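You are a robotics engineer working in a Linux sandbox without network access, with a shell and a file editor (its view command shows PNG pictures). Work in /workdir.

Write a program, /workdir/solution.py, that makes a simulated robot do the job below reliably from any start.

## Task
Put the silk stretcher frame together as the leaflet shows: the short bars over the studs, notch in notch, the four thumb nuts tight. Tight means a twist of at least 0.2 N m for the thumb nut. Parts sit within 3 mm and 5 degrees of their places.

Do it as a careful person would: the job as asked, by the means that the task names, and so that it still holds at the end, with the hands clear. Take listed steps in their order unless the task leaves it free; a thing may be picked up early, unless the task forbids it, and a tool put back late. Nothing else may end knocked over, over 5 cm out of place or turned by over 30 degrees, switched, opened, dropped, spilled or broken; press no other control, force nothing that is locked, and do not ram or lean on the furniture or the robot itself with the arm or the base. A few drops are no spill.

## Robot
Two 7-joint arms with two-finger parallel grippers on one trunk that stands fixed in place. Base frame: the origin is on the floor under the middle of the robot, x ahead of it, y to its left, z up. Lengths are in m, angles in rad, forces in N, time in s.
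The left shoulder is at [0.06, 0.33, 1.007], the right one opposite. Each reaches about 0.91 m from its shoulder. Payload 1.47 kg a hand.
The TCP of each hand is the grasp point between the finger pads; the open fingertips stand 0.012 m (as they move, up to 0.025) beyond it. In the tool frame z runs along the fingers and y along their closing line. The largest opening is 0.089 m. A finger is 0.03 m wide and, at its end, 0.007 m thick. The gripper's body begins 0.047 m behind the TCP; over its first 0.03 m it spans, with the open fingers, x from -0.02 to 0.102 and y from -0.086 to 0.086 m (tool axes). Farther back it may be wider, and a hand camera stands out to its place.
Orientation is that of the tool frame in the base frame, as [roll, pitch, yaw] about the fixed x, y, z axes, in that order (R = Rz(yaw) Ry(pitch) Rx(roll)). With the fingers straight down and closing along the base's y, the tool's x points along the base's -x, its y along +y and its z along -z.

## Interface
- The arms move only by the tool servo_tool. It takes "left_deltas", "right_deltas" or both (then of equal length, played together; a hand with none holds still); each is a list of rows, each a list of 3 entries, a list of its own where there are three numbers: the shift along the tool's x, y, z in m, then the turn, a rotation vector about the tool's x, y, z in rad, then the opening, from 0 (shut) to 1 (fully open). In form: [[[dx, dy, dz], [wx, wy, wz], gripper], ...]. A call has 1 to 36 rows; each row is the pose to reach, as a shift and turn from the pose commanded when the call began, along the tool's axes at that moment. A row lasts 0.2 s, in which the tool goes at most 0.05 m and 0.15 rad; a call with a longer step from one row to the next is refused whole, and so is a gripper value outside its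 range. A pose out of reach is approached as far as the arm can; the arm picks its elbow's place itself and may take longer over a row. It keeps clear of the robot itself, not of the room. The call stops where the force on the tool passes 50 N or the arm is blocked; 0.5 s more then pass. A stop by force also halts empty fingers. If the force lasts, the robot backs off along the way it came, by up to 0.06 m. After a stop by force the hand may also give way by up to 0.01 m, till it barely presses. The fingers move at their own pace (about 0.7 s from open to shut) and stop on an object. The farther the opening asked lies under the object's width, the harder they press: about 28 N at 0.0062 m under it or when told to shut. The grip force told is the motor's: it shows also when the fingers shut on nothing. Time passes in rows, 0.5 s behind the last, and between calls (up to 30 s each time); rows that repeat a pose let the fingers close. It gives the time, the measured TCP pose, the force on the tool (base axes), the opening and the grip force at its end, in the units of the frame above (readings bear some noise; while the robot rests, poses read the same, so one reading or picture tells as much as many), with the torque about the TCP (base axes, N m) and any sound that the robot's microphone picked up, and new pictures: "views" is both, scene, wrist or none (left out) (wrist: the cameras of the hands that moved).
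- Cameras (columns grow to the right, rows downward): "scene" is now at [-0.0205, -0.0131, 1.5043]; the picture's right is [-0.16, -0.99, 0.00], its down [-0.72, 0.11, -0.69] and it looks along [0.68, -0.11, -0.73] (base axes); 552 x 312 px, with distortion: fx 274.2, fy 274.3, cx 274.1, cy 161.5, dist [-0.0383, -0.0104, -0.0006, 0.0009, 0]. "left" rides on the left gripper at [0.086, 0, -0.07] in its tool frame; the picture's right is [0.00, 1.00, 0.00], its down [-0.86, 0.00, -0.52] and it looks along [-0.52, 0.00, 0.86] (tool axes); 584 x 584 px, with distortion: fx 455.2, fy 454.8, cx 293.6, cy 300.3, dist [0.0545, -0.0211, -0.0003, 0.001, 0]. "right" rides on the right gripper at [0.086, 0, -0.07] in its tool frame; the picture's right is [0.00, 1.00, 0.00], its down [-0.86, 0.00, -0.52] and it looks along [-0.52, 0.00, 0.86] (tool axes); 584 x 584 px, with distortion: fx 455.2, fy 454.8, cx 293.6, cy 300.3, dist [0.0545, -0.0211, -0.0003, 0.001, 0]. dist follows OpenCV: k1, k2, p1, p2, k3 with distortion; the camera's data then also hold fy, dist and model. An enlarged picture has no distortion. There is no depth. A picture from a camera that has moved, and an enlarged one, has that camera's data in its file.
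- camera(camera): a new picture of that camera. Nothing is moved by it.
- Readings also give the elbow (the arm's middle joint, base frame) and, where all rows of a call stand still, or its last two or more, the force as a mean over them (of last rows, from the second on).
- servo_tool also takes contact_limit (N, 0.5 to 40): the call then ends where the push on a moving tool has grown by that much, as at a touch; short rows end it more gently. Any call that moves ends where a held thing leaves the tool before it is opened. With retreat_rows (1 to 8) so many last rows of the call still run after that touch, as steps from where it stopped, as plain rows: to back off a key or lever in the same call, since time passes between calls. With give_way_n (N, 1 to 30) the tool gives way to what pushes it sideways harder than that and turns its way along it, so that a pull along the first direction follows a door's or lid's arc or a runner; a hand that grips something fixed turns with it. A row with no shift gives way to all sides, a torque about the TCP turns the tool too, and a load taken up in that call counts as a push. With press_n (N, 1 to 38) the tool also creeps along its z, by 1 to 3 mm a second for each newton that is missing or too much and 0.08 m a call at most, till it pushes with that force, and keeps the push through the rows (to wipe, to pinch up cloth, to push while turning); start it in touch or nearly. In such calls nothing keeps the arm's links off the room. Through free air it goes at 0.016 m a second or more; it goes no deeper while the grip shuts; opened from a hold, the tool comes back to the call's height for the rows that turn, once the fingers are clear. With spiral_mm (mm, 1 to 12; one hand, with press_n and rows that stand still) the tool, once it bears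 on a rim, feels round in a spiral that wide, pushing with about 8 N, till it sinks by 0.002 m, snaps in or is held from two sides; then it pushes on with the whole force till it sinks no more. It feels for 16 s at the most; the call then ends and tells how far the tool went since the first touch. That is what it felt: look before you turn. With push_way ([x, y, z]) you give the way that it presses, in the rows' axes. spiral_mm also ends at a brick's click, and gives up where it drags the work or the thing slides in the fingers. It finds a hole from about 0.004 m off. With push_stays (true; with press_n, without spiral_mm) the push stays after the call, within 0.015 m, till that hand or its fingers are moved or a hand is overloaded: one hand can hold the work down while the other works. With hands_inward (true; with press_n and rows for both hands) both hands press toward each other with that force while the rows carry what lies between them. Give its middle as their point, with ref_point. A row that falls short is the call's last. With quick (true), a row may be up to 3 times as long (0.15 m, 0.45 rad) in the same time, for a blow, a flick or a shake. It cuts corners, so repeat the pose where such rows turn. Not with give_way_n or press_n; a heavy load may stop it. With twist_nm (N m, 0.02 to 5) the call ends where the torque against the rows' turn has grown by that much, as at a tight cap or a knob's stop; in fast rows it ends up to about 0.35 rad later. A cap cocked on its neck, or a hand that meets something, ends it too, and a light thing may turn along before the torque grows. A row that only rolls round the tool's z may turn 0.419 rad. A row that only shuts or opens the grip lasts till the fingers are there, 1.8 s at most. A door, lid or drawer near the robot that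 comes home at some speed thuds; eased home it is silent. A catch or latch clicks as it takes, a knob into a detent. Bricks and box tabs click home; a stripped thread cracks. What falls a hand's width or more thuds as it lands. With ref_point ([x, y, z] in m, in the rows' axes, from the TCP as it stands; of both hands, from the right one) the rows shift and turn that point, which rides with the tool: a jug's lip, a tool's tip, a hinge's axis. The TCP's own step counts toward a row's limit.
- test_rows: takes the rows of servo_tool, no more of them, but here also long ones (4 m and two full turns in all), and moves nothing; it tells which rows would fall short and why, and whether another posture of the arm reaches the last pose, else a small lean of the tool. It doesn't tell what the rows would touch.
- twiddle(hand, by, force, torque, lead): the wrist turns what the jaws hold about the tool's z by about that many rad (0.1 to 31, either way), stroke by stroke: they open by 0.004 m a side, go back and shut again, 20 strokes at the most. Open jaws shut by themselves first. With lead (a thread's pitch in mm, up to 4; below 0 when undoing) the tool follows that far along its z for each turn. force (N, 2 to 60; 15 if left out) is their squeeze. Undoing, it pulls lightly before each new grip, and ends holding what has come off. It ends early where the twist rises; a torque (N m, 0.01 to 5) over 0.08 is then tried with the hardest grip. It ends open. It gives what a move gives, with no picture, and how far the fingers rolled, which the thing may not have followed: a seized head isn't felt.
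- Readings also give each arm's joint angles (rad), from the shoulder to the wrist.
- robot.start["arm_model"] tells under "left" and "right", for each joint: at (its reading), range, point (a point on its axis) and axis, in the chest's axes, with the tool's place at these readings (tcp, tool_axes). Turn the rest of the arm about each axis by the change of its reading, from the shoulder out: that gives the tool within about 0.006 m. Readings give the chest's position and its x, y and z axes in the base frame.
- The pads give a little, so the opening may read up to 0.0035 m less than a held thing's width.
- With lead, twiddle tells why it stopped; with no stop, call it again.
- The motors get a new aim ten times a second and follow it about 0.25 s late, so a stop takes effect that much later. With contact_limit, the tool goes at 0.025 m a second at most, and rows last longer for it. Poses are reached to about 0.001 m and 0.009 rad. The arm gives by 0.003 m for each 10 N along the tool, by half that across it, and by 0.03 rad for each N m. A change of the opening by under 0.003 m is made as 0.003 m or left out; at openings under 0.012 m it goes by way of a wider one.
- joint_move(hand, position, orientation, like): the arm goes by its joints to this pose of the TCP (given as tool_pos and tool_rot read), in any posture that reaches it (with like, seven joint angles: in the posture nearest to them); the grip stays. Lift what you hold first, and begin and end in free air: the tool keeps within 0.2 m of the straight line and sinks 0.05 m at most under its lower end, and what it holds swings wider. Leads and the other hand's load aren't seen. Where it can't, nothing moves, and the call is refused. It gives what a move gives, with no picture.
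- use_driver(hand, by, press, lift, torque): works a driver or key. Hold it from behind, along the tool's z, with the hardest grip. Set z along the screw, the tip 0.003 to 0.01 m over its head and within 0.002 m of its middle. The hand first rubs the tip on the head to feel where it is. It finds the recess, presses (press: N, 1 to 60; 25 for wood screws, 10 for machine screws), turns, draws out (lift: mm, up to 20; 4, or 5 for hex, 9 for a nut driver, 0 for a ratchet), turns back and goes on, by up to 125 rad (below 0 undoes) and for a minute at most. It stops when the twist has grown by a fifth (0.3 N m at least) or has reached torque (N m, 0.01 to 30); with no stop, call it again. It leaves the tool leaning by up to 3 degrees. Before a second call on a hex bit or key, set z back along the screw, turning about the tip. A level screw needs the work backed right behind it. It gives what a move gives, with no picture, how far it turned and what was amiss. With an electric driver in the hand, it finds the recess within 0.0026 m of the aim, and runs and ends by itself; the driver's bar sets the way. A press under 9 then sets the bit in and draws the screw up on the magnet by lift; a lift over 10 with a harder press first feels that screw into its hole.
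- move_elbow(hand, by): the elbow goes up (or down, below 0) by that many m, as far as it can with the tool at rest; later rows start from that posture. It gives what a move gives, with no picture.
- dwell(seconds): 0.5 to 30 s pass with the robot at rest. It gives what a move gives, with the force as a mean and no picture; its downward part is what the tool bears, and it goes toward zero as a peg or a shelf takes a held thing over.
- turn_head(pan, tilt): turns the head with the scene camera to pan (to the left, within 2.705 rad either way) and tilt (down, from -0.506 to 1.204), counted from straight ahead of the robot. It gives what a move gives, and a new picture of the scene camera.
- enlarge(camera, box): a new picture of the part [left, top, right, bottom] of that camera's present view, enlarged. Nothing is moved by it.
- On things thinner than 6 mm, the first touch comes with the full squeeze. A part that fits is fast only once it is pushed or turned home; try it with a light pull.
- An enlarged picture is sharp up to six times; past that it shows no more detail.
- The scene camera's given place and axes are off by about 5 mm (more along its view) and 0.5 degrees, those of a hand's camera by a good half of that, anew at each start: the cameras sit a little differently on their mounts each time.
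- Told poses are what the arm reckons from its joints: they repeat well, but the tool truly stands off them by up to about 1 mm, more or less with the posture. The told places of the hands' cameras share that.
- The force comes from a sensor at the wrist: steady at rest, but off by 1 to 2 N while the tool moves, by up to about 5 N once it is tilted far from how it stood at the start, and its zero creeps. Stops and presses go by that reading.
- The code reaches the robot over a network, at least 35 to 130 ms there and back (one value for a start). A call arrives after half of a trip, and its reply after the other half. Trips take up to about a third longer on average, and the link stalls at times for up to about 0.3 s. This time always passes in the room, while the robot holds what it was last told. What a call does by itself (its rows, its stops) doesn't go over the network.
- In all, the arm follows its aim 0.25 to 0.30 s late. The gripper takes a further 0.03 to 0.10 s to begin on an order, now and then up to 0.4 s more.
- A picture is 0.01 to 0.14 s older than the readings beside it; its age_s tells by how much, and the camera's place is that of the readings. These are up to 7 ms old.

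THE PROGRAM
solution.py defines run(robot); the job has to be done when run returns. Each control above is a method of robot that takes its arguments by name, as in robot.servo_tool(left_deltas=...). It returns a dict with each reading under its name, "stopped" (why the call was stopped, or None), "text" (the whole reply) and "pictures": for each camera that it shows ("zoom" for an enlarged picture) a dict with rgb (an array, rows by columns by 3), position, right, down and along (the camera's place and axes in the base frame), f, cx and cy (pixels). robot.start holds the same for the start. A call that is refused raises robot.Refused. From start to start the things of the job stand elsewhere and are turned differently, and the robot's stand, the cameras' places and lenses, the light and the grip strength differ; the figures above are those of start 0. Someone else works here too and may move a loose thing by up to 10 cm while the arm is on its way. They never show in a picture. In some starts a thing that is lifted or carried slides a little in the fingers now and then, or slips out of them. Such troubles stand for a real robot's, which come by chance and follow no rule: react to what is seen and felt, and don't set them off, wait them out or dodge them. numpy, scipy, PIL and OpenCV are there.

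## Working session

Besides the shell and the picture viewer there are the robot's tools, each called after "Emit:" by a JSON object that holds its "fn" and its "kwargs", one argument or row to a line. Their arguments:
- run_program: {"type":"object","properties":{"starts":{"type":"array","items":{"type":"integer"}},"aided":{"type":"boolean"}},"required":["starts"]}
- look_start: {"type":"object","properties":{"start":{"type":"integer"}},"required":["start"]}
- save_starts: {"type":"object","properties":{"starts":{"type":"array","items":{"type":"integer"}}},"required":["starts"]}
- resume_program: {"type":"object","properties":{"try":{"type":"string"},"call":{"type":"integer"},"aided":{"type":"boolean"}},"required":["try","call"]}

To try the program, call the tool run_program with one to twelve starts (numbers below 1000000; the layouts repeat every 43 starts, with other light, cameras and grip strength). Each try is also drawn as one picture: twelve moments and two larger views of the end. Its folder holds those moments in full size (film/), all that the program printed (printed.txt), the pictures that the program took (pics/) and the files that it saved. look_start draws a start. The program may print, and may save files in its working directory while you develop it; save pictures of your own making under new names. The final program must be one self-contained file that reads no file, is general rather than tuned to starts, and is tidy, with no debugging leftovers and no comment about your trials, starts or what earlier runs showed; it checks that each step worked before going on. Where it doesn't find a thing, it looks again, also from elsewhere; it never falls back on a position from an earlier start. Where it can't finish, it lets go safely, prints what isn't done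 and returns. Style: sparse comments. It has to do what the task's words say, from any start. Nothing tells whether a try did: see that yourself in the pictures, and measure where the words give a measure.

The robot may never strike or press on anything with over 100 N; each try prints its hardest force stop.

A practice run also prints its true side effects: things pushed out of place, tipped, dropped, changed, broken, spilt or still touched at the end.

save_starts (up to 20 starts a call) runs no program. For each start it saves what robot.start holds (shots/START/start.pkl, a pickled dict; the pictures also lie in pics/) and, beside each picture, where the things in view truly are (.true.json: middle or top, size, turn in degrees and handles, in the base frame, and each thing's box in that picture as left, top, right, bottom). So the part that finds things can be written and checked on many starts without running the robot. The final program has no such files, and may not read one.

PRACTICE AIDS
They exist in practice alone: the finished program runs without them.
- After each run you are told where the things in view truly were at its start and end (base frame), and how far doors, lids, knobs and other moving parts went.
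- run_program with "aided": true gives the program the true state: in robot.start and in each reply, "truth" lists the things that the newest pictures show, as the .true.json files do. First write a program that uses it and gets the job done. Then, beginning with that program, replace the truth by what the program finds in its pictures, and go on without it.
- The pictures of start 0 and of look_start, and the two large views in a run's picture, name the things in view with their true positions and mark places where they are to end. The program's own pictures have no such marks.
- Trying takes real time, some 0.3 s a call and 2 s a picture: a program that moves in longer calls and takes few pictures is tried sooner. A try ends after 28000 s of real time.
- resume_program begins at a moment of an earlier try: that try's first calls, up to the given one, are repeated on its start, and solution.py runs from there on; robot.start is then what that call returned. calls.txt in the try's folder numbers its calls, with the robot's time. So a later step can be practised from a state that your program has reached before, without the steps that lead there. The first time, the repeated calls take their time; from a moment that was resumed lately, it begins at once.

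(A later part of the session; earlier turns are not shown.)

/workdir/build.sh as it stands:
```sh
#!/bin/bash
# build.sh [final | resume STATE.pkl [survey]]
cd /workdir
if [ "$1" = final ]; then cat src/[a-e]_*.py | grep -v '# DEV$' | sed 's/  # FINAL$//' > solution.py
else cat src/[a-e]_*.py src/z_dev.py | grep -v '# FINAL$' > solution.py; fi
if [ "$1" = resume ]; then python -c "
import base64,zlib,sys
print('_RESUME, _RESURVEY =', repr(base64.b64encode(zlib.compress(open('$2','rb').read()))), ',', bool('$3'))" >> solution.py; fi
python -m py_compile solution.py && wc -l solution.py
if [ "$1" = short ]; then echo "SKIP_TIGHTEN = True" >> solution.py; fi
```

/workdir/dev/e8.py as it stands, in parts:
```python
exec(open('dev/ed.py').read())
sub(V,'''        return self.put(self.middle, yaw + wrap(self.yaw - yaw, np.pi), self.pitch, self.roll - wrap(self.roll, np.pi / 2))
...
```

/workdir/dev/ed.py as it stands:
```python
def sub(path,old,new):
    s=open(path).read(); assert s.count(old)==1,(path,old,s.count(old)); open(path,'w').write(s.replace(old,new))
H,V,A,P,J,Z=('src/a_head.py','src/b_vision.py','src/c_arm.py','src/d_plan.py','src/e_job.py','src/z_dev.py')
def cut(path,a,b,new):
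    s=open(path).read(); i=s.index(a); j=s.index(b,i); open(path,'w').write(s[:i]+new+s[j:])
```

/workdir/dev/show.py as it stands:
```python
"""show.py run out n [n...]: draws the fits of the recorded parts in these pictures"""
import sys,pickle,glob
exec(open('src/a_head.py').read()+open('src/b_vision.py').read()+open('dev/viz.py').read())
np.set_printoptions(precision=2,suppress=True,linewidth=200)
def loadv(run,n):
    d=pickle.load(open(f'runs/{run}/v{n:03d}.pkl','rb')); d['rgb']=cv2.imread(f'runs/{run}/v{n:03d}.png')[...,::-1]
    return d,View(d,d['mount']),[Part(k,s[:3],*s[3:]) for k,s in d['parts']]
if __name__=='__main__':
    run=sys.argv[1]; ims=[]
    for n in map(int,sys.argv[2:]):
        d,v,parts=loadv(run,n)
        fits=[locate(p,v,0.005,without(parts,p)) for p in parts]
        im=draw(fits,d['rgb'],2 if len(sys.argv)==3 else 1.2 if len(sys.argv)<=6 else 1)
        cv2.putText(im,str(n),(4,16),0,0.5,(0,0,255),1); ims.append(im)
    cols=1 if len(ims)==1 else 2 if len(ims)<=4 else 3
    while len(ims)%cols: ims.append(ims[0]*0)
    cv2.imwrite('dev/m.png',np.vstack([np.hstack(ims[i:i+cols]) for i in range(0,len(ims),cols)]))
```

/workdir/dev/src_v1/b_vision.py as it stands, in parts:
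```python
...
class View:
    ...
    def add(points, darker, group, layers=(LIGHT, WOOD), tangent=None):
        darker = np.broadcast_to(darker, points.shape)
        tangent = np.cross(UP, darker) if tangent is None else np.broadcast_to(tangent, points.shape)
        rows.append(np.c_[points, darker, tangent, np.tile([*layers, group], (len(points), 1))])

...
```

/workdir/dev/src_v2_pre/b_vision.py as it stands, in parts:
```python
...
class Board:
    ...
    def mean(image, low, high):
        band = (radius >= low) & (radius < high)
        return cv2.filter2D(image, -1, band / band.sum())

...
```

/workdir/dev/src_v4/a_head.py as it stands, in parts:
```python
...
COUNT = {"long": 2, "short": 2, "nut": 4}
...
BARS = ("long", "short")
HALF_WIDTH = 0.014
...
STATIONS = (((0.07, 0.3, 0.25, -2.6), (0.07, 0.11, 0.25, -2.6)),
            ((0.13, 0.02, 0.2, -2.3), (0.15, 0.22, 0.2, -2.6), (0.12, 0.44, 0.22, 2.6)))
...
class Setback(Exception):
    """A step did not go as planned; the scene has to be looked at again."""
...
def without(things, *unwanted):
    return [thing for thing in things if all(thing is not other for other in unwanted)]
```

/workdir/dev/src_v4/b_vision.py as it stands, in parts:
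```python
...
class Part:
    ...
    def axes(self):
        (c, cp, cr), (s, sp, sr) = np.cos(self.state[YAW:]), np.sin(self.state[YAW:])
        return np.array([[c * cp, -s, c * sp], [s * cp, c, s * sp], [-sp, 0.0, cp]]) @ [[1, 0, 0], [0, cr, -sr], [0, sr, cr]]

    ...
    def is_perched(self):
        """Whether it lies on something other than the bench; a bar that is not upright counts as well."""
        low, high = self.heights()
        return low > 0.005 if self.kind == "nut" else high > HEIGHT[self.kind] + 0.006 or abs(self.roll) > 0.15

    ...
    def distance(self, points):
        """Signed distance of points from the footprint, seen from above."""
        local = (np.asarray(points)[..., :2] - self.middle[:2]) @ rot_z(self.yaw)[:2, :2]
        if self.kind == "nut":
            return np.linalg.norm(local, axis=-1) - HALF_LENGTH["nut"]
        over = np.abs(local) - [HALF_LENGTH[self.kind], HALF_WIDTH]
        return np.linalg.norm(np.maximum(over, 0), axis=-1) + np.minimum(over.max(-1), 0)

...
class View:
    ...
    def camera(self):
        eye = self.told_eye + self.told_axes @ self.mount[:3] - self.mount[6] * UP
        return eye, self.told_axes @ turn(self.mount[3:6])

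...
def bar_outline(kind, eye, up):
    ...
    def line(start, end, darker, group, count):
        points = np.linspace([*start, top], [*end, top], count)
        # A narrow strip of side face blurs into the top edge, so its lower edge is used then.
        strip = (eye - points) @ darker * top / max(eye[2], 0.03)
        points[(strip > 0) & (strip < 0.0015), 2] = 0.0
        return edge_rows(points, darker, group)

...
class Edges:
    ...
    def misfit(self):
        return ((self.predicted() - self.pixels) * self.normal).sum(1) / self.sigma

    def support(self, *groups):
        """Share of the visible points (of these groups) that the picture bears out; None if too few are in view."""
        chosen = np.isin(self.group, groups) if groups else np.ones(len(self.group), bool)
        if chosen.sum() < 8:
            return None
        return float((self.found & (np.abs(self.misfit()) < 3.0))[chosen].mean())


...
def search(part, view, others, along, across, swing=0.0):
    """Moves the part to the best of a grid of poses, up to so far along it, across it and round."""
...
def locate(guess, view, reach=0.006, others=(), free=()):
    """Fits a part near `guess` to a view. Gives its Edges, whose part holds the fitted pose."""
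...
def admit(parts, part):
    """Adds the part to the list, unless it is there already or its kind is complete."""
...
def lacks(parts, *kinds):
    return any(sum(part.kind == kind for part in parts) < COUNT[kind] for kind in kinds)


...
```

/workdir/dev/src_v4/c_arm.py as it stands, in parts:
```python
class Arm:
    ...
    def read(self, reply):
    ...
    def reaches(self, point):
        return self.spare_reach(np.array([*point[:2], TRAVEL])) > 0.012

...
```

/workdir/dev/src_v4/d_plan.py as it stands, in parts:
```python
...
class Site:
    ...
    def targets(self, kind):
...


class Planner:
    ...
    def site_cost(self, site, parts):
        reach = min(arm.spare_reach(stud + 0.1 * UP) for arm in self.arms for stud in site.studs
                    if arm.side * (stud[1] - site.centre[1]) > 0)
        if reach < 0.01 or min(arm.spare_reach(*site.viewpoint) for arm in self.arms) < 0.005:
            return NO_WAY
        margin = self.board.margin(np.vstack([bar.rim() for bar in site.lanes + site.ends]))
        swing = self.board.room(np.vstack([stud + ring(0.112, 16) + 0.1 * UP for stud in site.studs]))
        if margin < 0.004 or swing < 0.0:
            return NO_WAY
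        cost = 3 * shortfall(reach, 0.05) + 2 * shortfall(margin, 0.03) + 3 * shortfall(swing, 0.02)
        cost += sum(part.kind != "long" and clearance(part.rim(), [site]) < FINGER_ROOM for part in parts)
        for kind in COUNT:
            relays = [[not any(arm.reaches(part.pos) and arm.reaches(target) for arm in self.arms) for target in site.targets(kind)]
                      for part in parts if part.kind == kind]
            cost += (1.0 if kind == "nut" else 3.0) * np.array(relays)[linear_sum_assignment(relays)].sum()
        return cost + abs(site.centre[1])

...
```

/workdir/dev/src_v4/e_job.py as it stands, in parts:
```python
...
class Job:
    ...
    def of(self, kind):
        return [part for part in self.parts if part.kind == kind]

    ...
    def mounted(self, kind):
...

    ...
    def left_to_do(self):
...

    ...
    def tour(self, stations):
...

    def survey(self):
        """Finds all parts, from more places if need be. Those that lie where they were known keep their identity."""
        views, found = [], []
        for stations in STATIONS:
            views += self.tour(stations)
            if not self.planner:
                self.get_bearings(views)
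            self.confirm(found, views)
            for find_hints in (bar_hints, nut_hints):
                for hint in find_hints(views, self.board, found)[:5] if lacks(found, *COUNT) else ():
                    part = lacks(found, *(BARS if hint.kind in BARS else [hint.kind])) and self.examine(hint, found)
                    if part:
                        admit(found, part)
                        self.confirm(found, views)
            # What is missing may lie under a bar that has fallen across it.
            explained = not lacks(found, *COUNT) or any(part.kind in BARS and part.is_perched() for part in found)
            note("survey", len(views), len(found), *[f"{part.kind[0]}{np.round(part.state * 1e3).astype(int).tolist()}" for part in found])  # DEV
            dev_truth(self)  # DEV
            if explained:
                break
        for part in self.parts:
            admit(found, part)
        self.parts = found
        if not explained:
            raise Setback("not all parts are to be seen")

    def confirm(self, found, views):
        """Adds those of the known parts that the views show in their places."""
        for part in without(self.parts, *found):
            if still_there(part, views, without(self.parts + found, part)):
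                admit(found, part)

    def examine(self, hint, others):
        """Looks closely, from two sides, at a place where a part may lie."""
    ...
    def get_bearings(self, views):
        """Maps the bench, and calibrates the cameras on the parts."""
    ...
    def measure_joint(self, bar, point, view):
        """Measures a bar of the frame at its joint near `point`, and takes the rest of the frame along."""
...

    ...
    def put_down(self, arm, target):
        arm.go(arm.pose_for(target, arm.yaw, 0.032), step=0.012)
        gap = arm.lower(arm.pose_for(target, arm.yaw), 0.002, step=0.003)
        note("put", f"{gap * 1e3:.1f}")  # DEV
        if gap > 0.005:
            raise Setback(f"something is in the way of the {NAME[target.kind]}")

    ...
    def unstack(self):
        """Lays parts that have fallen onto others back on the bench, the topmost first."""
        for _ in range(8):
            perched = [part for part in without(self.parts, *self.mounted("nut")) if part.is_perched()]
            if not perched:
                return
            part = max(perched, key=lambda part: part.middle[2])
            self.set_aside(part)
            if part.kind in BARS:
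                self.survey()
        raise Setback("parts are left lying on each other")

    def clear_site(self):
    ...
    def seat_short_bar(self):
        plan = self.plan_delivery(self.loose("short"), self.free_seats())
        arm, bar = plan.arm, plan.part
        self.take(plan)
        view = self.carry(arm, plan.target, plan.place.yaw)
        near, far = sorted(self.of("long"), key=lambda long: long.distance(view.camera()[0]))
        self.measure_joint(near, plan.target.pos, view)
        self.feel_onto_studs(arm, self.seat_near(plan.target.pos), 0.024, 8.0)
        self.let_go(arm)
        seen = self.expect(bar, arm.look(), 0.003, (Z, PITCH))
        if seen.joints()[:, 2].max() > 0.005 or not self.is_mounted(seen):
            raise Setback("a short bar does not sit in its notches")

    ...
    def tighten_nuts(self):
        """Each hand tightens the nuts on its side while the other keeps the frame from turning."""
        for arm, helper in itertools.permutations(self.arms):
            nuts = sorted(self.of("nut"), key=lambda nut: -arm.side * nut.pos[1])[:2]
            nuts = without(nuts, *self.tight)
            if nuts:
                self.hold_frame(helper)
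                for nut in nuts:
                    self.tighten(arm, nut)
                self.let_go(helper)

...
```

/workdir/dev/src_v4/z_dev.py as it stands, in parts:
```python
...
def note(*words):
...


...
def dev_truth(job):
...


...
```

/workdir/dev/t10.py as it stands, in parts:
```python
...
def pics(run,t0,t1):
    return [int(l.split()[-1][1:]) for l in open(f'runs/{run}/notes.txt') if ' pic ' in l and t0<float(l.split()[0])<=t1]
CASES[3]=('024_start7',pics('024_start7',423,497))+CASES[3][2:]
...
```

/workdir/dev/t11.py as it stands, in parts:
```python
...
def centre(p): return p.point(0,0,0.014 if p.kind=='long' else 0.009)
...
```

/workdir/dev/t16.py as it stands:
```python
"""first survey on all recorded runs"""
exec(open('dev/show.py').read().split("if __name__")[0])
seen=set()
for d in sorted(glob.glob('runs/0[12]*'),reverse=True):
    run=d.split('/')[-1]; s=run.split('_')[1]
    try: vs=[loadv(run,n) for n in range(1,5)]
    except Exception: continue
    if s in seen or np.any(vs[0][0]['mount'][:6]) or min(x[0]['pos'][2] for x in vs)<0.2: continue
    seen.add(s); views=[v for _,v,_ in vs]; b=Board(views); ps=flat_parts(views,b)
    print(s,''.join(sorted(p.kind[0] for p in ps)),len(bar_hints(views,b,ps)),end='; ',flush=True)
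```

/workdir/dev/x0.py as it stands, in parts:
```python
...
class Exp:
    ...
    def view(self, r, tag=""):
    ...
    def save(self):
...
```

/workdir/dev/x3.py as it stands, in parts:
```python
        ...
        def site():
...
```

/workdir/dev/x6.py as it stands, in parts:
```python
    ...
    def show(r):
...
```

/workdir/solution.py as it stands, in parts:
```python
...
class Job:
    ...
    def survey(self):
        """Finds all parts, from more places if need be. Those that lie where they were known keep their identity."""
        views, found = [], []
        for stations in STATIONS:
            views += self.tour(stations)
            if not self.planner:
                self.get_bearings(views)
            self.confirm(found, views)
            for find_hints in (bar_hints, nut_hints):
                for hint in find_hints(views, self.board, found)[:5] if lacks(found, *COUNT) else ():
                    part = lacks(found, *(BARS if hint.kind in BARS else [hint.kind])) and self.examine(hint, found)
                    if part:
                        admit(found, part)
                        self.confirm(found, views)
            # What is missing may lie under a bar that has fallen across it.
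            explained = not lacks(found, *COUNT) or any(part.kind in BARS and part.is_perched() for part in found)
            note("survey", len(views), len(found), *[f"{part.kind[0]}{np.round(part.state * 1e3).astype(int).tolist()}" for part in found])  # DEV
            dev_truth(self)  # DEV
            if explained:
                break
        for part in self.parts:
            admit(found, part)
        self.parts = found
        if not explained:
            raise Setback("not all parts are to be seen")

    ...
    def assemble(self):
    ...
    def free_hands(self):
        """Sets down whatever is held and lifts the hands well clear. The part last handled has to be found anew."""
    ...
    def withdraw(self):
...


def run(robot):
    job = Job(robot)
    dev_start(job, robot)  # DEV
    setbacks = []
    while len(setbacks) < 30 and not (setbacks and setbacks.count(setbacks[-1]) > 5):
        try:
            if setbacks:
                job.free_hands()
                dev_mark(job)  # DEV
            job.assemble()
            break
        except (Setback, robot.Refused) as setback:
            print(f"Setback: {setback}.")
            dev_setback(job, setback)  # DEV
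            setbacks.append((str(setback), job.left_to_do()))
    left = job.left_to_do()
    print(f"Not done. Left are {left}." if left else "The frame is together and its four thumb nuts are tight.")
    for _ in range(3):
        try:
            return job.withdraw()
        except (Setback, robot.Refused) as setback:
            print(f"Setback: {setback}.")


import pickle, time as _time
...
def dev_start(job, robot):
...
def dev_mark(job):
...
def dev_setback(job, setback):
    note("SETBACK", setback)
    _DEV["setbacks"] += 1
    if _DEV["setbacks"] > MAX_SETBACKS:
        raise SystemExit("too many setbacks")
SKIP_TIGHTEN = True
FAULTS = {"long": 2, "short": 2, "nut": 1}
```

View /workdir/dev/m.png

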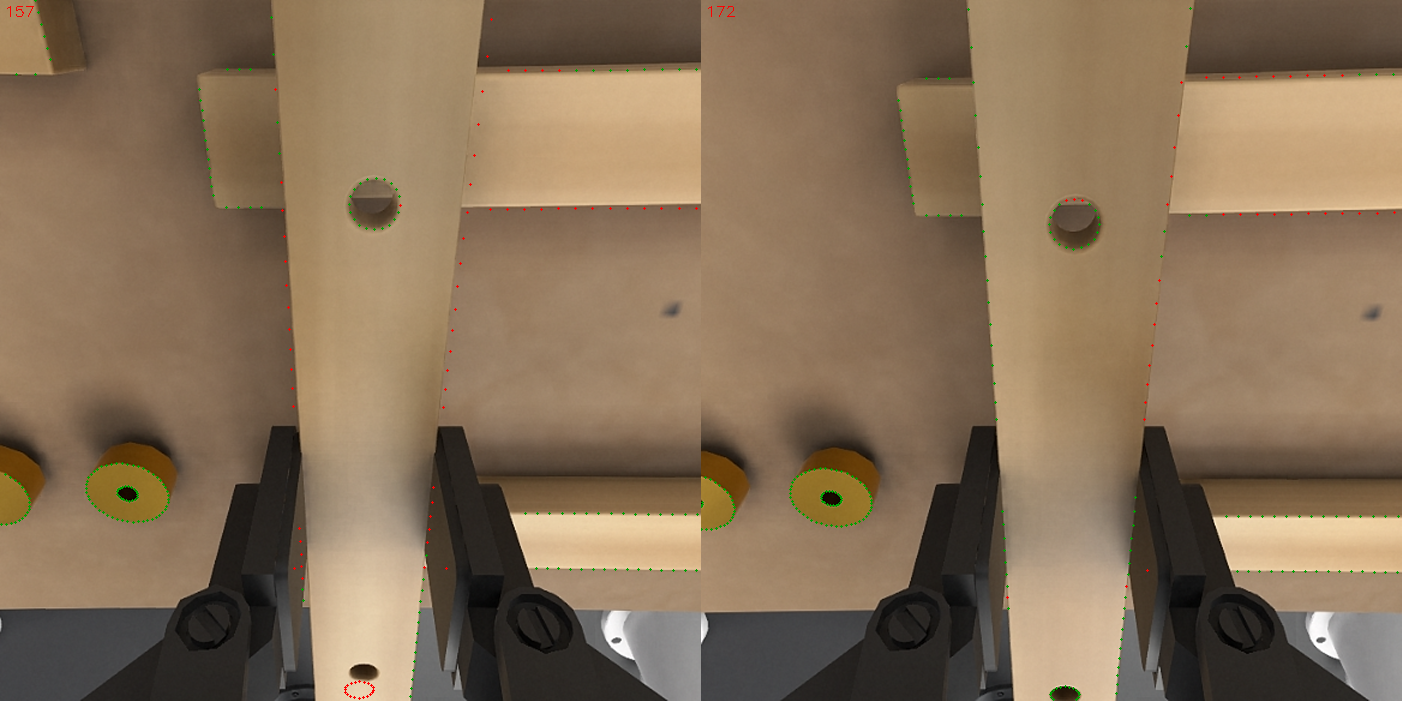

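```bash
cd /workdir && grep calibrated runs/032_start*/notes.txt | sed -E 's/ +/ /g' | cut -c6-150; cat > dev/t17.py <<'E'
import sys
sys.argv=['x']; exec(open('dev/show.py').read().split("if __name__")[0])
for n in (157,172):
    d,v,parts=loadv('032_start30',n)
    print(n,d['pos'],d['yaw'])
    for p in parts:
        if p.kind=='nut': continue
        for free in ((),(Z,)):
            e=locate(p,v,0.005,without(parts,p),free)
            if len(e.local)>20: print(p.kind,p.state*1e3,free,(e.part.state-p.state)*1e3,[e.support(g) for g in range(6)], [np.round(np.median(e.misfit()[(e.group==g)&e.found]*e.sigma[(e.group==g)&e.found]),2) for g in (0,1)], e.sigma.mean(), e.scale.mean())
E
python dev/t17.py
```

```text
032_start25/notes.txt: 38.5 c20 calibrated left [ -2.28 1.41 -1.25 1.5 0.65 -4.56 900.8 ] 16
032_start25/notes.txt: 60.1 c31 calibrated right [ -1.56 1.4 1.02 -0.43 2.82 3.3 899.71] 17
032_start26/notes.txt: 44.7 c23 calibrated left [ 0.29 1.14 0.61 -2.8 2.68 -2.69 900.42] 21
032_start26/notes.txt: 67.6 c34 calibrated right [ 0.7 -2.7 1.59 -1.61 1.39 2.19 899.94] 21
032_start29/notes.txt: 46.5 c23 calibrated left [ 3.4 -0.96 1.87 -0.12 1.11 6.52 899.83] 19
032_start29/notes.txt: 69.7 c34 calibrated right [ -1.87 0.89 -0.85 -1.24 -2.76 -0.84 899.89] 21
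032_start30/notes.txt: 40.1 c20 calibrated left [ -3.04 -2.05 -2.43 -1.2 -0.43 -1.88 900.05] 22
032_start30/notes.txt: 63.8 c31 calibrated right [ -1.6 -0.87 -3.36 1.14 0.39 -3.14 899.67] 21
032_start32/notes.txt: 40.0 c20 calibrated left [ 1.05 1.77 7.97 -4.58 -5.11 8.49 900.37] 15
032_start32/notes.txt: 62.1 c31 calibrated right [ -1.36 0.45 -1.87 -3.92 5.02 1.61 899.76] 18
032_start35/notes.txt: 38.8 c20 calibrated right [ 0.02 -1.91 -0.36 -6.69 -2.77 2.64 899.7 ] 14
032_start35/notes.txt: 61.0 c31 calibrated left [ -0.2 -2.24 3.56 -0.05 4.86 -0.54 900.2 ] 15
032_start36/notes.txt: 44.4 c23 calibrated left [ -0.77 0.95 -3.71 -3.32 6.16 -9.52 898.9 ] 20
032_start36/notes.txt: 67.5 c34 calibrated right [ -0.42 3.61 -3.66 -0.98 1.01 2.78 899.95] 20
032_start37/notes.txt: 40.6 c20 calibrated right [ 0.09 -0.4 0.91 6.12 -3.06 2.77 899.31] 21
032_start37/notes.txt: 62.3 c31 calibrated left [ -0.91 -0.01 4.85 6.51 -5.9 -1.4 900.24] 15
032_start38/notes.txt: 46.7 c23 calibrated left [ 2.42 -1.12 6.16 0.64 -1.93 2.14 900.75] 17
032_start38/notes.txt: 74.8 c37 calibrated right [ 1.26 -2.27 -7.37 -1.67 0.59 -0.05 899.45] 17
032_start39/notes.txt: 45.0 c23 calibrated right [ 3.17 0.26 2.07 6.31 -4.45 -3.68 898.76] 15
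032_start39/notes.txt: 66.5 c34 calibrated left [ -0.27 0.3 -4.49 2.32 5.78 -5.64 900.78] 19
157 [ 0.42 -0.05  0.08] 3.1505926535897926
short [ 417.7   -46.2    49.18 3150.19   -2.      0.  ] () [  1.43   0.61   0.   -11.15   0.     0.  ] [0.3888888888888889, 0.2608695652173913, None, None, 0.0, 0.95] [np.float64(0.87), np.float64(2.61)] 0.6352127831740986 4337.219222039724
short [ 417.7   -46.2    49.18 3150.19   -2.      0.  ] (2,) [-0.02  0.02 -5.42 -0.14  0.    0.  ] [0.8157894736842105, 1.0, None, None, 1.0, 1.0] [np.float64(0.06), np.float64(-0.17)] 0.6093972804065799 4085.4406129526947
long [ 354.71 -161.36    0.   4718.8     0.      0.  ] () [0.8  0.01 0.   6.52 0.   0.  ] [1.0, 0.9375, None, None, None, None] [np.float64(0.2), np.float64(0.27)] 0.40374959007574696 1674.077364273141
long [ 354.71 -161.36    0.   4718.8     0.      0.  ] (2,) [-0.89 -0.01 -1.42  4.11  0.    0.  ] [1.0, 0.9333333333333333, None, None, None, None] [np.float64(-0.0), np.float64(0.03)] 0.402952403015738 1660.8022646003044
long [ 484.23 -160.43    0.   4719.62    0.      0.  ] () [-0.26  0.93  0.   -4.63  0.    0.  ] [0.6666666666666666, 0.0, None, 1.0, None, None] [np.float64(1.66), np.float64(2.48)] 0.5704240198237669 3751.0678193050485
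long [ 484.23 -160.43    0.   4719.62    0.      0.  ] (2,) [-0.47  2.4  -5.92  6.21  0.    0.  ] [1.0, 1.0, None, 1.0, None, None] [np.float64(0.0), np.float64(0.01)] 0.5549840821758756 3586.8703118605686
172 [ 0.42 -0.05  0.08] 3.1415958388975422
long [ 354.8  -161.11    0.   4718.5     0.      0.  ] () [0.54 0.01 0.   5.35 0.   0.  ] [1.0, 0.9375, None, None, None, None] [np.float64(0.2), np.float64(0.2)] 0.40294128288532743 1660.573914220225
long [ 354.8  -161.11    0.   4718.5     0.      0.  ] (2,) [-0.96 -0.01 -1.24  3.39  0.    0.  ] [1.0, 0.9333333333333333, None, None, None, None] [np.float64(-0.03), np.float64(0.0)] 0.4022742603333619 1649.4147475983702
short [ 417.91  -46.09   49.06 3140.98   -1.      0.  ] () [ 0.12 -0.12  0.    1.82  0.    0.  ] [0.6111111111111112, 0.9615384615384616, None, None, 1.0, 0.85] [np.float64(0.02), np.float64(-0.2)] 0.6427981066056334 4429.735548944307
short [ 417.91  -46.09   49.06 3140.98   -1.      0.  ] (2,) [-0.01 -0.13 -0.19  2.15  0.    0.  ] [0.5833333333333334, 0.9615384615384616, None, None, 1.0, 0.8] [np.float64(-0.02), np.float64(-0.27)] 0.6417170035022078 4419.203934637297
long [ 484.24 -160.56    0.   4720.81    0.      0.  ] () [-0.01  1.08  0.   -4.84  0.    0.  ] [0.25, 0.15384615384615385, None, 1.0, None, None] [np.float64(2.37), np.float64(2.07)] 0.565557258910972 3699.5363295004036
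long [ 484.24 -160.56    0.   4720.81    0.      0.  ] (2,) [-0.8   2.82 -6.85  4.31  0.    0.  ] [1.0, 1.0, None, 1.0, None, None] [np.float64(0.1), np.float64(-0.02)] 0.5484064675958759 3515.960283593868
```

```bash
cd /workdir && cat > dev/t18.py <<'E'
"""side-edge offset (px, + = edge found inside the model's top edge) against the width of the side strip in px"""
import sys,glob,re
sys.argv=['x']; src=open('dev/show.py').read().split("if __name__")[0]; exec(src)
exec(open('src/b_vision.py').read().replace("points[(strip > 0) & (strip < 0.0015), 2] = 0.0","pass"))
rows=[]
for run in sorted(glob.glob('runs/032_*'))+sorted(glob.glob('runs/025_*')):
    run=run[5:]
    lines=open(f'runs/{run}/notes.txt').read().splitlines()
    last=None
    for i,l in enumerate(lines):
        m=re.search(r' pic v(\d+)',l)
        if m: last=int(m.group(1))
        if ' expect long' in l and last:
            d,v,parts=loadv(run,last); last=None
            for p in parts:
                if p.kind!='long' or abs(p.pos[2])>1e-4 or p.roll: continue
                e=locate(p,v,0.005,without(parts,p))
                if min((e.group==g).sum() for g in (0,1))<10 or min(e.found[e.group==g].mean() for g in (0,1))<0.8: continue
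                eye=(v.camera()[0]-e.part.pos)@e.part.axes()
                sc=np.median(e.scale[e.group<2])
                strip=(abs(eye[1])-HALF_WIDTH)*0.018/eye[2]*sc
                tot=sum(np.median((e.misfit()*e.sigma)[(e.group==g)&e.found]) for g in (0,1))
                rows.append((strip,tot,sc))
rows=np.array(rows); np.save('dev/strip.npy',rows)
for lo,hi in ((1000,2500),(2500,9000)):
    print('scale',lo,hi)
    for a,b in zip([-9,0,1,2,3,4,5,6,8,12],[0,1,2,3,4,5,6,8,12,99]):
        r=rows[(rows[:,0]>a)&(rows[:,0]<=b)&(rows[:,2]>lo)&(rows[:,2]<=hi)]
        if len(r): print(a,b,len(r),np.percentile(r[:,1],[5,25,50,75,95]))
E
time python dev/t18.py
```

```text
scale 1000 2500
-9 0 5 [-0.84 -0.74 -0.69 -0.51 -0.41]
0 1 5 [-0.87 -0.78 -0.76 -0.74 -0.67]
2 3 1 [-0.54 -0.54 -0.54 -0.54 -0.54]
3 4 5 [-2.47 -0.82 -0.71 -0.35  0.58]
4 5 53 [-0.85 -0.49 -0.36 -0.25 -0.01]
5 6 21 [-0.66 -0.45 -0.38 -0.25 -0.19]
6 8 82 [-0.33 -0.19 -0.08  0.05  0.15]
12 99 61 [-0.26  0.04  0.25  0.42  0.62]
scale 2500 9000
-9 0 70 [-1.09 -0.81 -0.65 -0.5  -0.23]
1 2 6 [-2.76 -2.56 -2.48 -2.29 -2.1 ]
2 3 13 [-3.71 -3.33 -3.03 -2.55 -1.55]
3 4 14 [-4.38 -3.68 -0.47  0.05  0.19]
4 5 12 [-0.12 -0.05  0.16  0.67  0.98]
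5 6 6 [-0.51 -0.05  0.09  0.45  0.93]
6 8 4 [0.18 0.19 0.33 0.47 0.49]
8 12 6 [-0.72 -0.01  0.21  0.4   0.8 ]
12 99 24 [-0.22  0.09  0.48  0.58  0.77]
real	0m22.655s
user	0m21.884s
sys	0m0.198s
```

```bash
cd /workdir && cat > dev/e40.py <<'E'
exec(open('dev/ed.py').read())
sub(V,'''        # A narrow strip of side face blurs into the top edge, so its lower edge is used then.
        strip = (eye - points) @ darker * top / max(eye[2], 0.03)
        points[(strip > 0) & (strip < 0.0015), 2] = 0.0
''','''        # A side face that looks only a few pixels wide blurs into the top, so its lower edge is used then.
        strip = (eye - points) @ darker * top / max(eye[2], 0.03) / np.linalg.norm(eye - points, axis=1)
        points[strip > 0, 2] = np.interp(strip[strip > 0], (0.005, 0.009), (0.0, top))
''')
sub(J,"        if gap > 0.005:\n","        if gap > 0.005 + 0.005 * abs(np.sin(arm.lean)):\n")
cut(J,'''    def survey(self):''','''    def confirm(''','''    def survey(self):
        """Looks for all parts, from more places if need be, and gives whether it saw them. Known ones keep their identity."""
        views, found = [], []
        for stations in STATIONS:
            views += self.tour(stations)
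            if not self.planner:
                self.get_bearings(views)
            self.confirm(found, views)
            for find_hints in (bar_hints, nut_hints):
                for hint in find_hints(views, self.board, found)[:5] if lacks(found, *COUNT) else ():
                    part = lacks(found, *(BARS if hint.kind in BARS else [hint.kind])) and self.examine(hint, found)
                    if part:
                        admit(found, part)
                        self.confirm(found, views)
            # What is missing may lie under a bar that has fallen across it.
            is_complete, has_heap = not lacks(found, *COUNT), any(part.kind in BARS and part.is_perched() for part in found)
            note("survey", len(views), len(found), *[f"{part.kind[0]}{np.round(part.state * 1e3).astype(int).tolist()}" for part in found])  # DEV
            dev_truth(self)  # DEV
            if is_complete or has_heap:
                break
        has_bars = has_heap or not lacks(found, *BARS)
        for part in self.parts:
            admit(found, part)
        self.parts = found
        if not has_bars:
            raise Setback("a bar is not to be seen")
        return is_complete

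''')
sub(J,'''            nuts = sorted(self.of("nut"), key=lambda nut: -arm.side * nut.pos[1])[:2]
            nuts = without(nuts, *self.tight)
''','''            nuts = [nut for nut in without(self.mounted("nut"), *self.tight) if arm.side * (nut.pos[1] - self.site.centre[1]) > 0]
''')
sub(J,'''        self.survey()
        if self.left_to_do():
''','''        if not self.survey():
            raise Setback("a thumb nut is not to be seen")
        if self.left_to_do():
''')
sub(P,'''            relays = [[not any(arm.reaches(part.pos) and arm.reaches(target) for arm in self.arms) for target in site.targets(kind)]
                      for part in parts if part.kind == kind]
            cost += (1.0 if kind == "nut" else 3.0) * np.array(relays)[linear_sum_assignment(relays)].sum()
''','''            relays = np.reshape([not any(arm.reaches(part.pos) and arm.reaches(target) for arm in self.arms)
                                 for part in parts if part.kind == kind for target in site.targets(kind)], (-1, COUNT[kind]))
            cost += (1.0 if kind == "nut" else 3.0) * relays[linear_sum_assignment(relays)].sum()
''')
E
python dev/e40.py && sed -i '/^exec(open(.src\/b_vision.py.).read().replace/d' dev/t18.py && python dev/t18.py && python dev/t17.py | grep "^long \[ 484" | cut -c1-220; python dev/t16.py 2>&1 | tail -5
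```

```text
scale 1000 2500
-9 0 5 [-0.84 -0.74 -0.69 -0.51 -0.42]
0 1 5 [-0.6  -0.5  -0.38 -0.24 -0.12]
2 3 3 [-1.32 -1.24 -1.13 -0.58 -0.15]
3 4 7 [-1.71 -1.44 -1.11  0.28  1.21]
4 5 55 [-1.84  0.25  0.66  1.11  1.28]
5 6 20 [-0.45 -0.17 -0.02  0.1   0.49]
6 8 82 [-0.33 -0.19 -0.08  0.05  0.15]
12 99 61 [-0.26  0.04  0.25  0.42  0.62]
scale 2500 9000
-9 0 70 [-1.09 -0.81 -0.65 -0.5  -0.23]
1 2 4 [-0.72 -0.67 -0.6  -0.54 -0.51]
2 3 12 [-1.51 -0.75 -0.62 -0.29  0.08]
3 4 14 [-2.92 -2.27 -1.48 -0.81  1.59]
4 5 9 [-2.47  0.17  0.72  1.02  1.93]
5 6 6 [-0.51 -0.05  0.09  0.45  0.93]
6 8 4 [0.18 0.19 0.33 0.47 0.49]
8 12 6 [-0.72 -0.01  0.21  0.4   0.8 ]
12 99 24 [-0.22  0.09  0.48  0.58  0.77]
long [ 484.23 -160.43    0.   4719.62    0.      0.  ] () [1.15 0.93 0.   6.97 0.   0.  ] [0.6363636363636364, 1.0, None, 1.0, None, None] [np.float64(1.84), np.float64(0.31)] 0.5814592069149241 3863.2079440051093
long [ 484.23 -160.43    0.   4719.62    0.      0.  ] (2,) [2.12 0.1  3.4  5.82 0.   0.  ] [1.0, 1.0, None, 1.0, None, None] [np.float64(0.03), np.float64(0.04)] 0.5895158598239322 3947.7469868227395
long [ 484.24 -160.56    0.   4720.81    0.      0.  ] () [1.22 1.09 0.   3.96 0.   0.  ] [1.0, 1.0, None, 1.0, None, None] [np.float64(0.02), np.float64(-0.01)] 0.5830253479689564 3876.8511414713603
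long [ 484.24 -160.56    0.   4720.81    0.      0.  ] (2,) [1.25 1.05 0.14 4.04 0.   0.  ] [1.0, 1.0, None, 1.0, None, None] [np.float64(0.07), np.float64(0.03)] 0.5833789692044917 3880.5253949626235
start24 llnnnnss 3; start23 llnnnns 1; start22 llnnnnss 0; start21 llnnnnss 2; start19 llnnnnss 1; start18 llnnnnss 2; start17 llnnnnss 1; start16 llnnnnss 0; start15 llnnnnss 2; start14 llnnnnss 0; start13 llnnnnss 2; start12 llnnnnss 1; start9 llnnnnss 2; start8 llnnnnss 0; start7 llnnnnss 0; start6 llnnnnss 0; start4 llnnnnss 2; start3 llnnnnss 0; start11 llnnnnss 1; start1 llnnnnss 2; start34 llnnnnss 4; start33 llnnnnss 0; start31 llnnnnss 0; start27 llnnnnss 0; start2 llnnnnss 0; start10 llnnnnss 1; start5 llnnnnss 0; start0 llnnnnss 0; 
```

```bash
cd /workdir && cat dev/t16.py; mkdir -p /tmp/old && cp -r dev/src_v4 /tmp/old/src && ln -sfn /workdir/runs /tmp/old/runs && ln -sfn /workdir/dev /tmp/old/dev && cd /tmp/old && python dev/t16.py 2>&1 | tail -3 | cut -c1-200
```

```text
"""first survey on all recorded runs"""
exec(open('dev/show.py').read().split("if __name__")[0])
seen=set()
for d in sorted(glob.glob('runs/0[12]*'),reverse=True):
    run=d.split('/')[-1]; s=run.split('_')[1]
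    try: vs=[loadv(run,n) for n in range(1,5)]
    except Exception: continue
    if s in seen or np.any(vs[0][0]['mount'][:6]) or min(x[0]['pos'][2] for x in vs)<0.2: continue
    seen.add(s); views=[v for _,v,_ in vs]; b=Board(views); ps=flat_parts(views,b)
    print(s,''.join(sorted(p.kind[0] for p in ps)),len(bar_hints(views,b,ps)),end='; ',flush=True)
start24 llnnnnss 3; start23 llnnnns 1; start22 llnnnnss 0; start21 llnnnnss 2; start19 llnnnnss 1; start18 llnnnnss 2; start17 llnnnnss 1; start16 llnnnnss 0; start15 llnnnnss 2; start14 llnnnnss 0; s
```

```bash
cd /workdir && cat > dev/e41.py <<'E'
exec(open('dev/ed.py').read())
sub(J,'raise Setback("a thumb nut is not to be seen")','raise Setback("not all parts are to be seen")')
s=open(J).read()
s=s[:s.index("def run(robot):")]+'''def run(robot):
    job = Job(robot)
    dev_start(job, robot)  # DEV
    troubles, setbacks = (Setback, robot.Refused, ValueError, IndexError), []
    while len(setbacks) < 30 and not (setbacks and setbacks.count(setbacks[-1]) > 5):
        try:
            if setbacks:
                job.free_hands()
                dev_mark(job)  # DEV
            job.assemble()
            print("The frame is together and its four thumb nuts are tight.")
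            break
        except troubles as setback:
            print(f"Setback: {setback}.")
            dev_setback(job, setback)  # DEV
            setbacks.append((str(setback), job.left_to_do()))
    else:
        print(f"Not done. Left are {job.left_to_do() or 'the last checks'}.")
    for _ in range(3):
        try:
            return job.withdraw()
        except troubles as setback:
            print(f"Setback: {setback}.")
'''
open(J,'w').write(s)
sub(Z,'''    note("SETBACK", setback)
''','''    note("SETBACK", setback)
    if not isinstance(setback, Setback):
        import traceback
        note("SETBACK trace", traceback.format_exc())
''')
E
python dev/e41.py && ./build.sh final && (python -m pyflakes solution.py; python -m vulture solution.py) 2>&1 | head; grep -nE "note\(|dev_|DEV|FINAL|SKIP" solution.py; python - <<'E'
import ast,re,collections
src=open('/workdir/solution.py').read(); t=ast.parse(src)
words=collections.Counter(re.findall(r'[A-Za-z_]\w*',src))
names=set()
for n in ast.walk(t):
    if isinstance(n,(ast.FunctionDef,ast.ClassDef)): names.add(n.name)
    if isinstance(n,ast.Name) and isinstance(n.ctx,ast.Store): names.add(n.id)
    if isinstance(n,ast.Attribute) and isinstance(n.ctx,ast.Store): names.add(n.attr)
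print('once:',[n for n in names if words[n]<2])
for f in ast.walk(t):
    if isinstance(f,ast.FunctionDef):
        used={n.id for n in ast.walk(f) if isinstance(n,ast.Name) and isinstance(n.ctx,ast.Load)}
        st={n.id for n in ast.walk(f) if isinstance(n,ast.Name) and isinstance(n.ctx,ast.Store)}|{a.arg for a in f.args.args}
        u=st-used-{'_','self','cls'}
        if u: print(f.name,u)
print(max(map(len,src.splitlines())), sum(len(l)>130 for l in src.splitlines()))
E
./build.sh
```

```text
1736 solution.py
python3.13: No module named pyflakes
python3.13: No module named vulture
once: []
seat_short_bar {'far'}
141 10
1912 solution.py
```

```bash
cd /workdir && cat > dev/e42.py <<'E'
exec(open('dev/ed.py').read())
sub(J,'''        near, far = sorted(self.of("long"), key=lambda long: long.distance(view.camera()[0]))
        self.measure_joint(near, plan.target.pos, view)
''','''        self.measure_joint(min(self.of("long"), key=lambda long: long.distance(view.camera()[0])), plan.target.pos, view)
''')
E
python dev/e42.py && ./build.sh
```

```text
1911 solution.py
```

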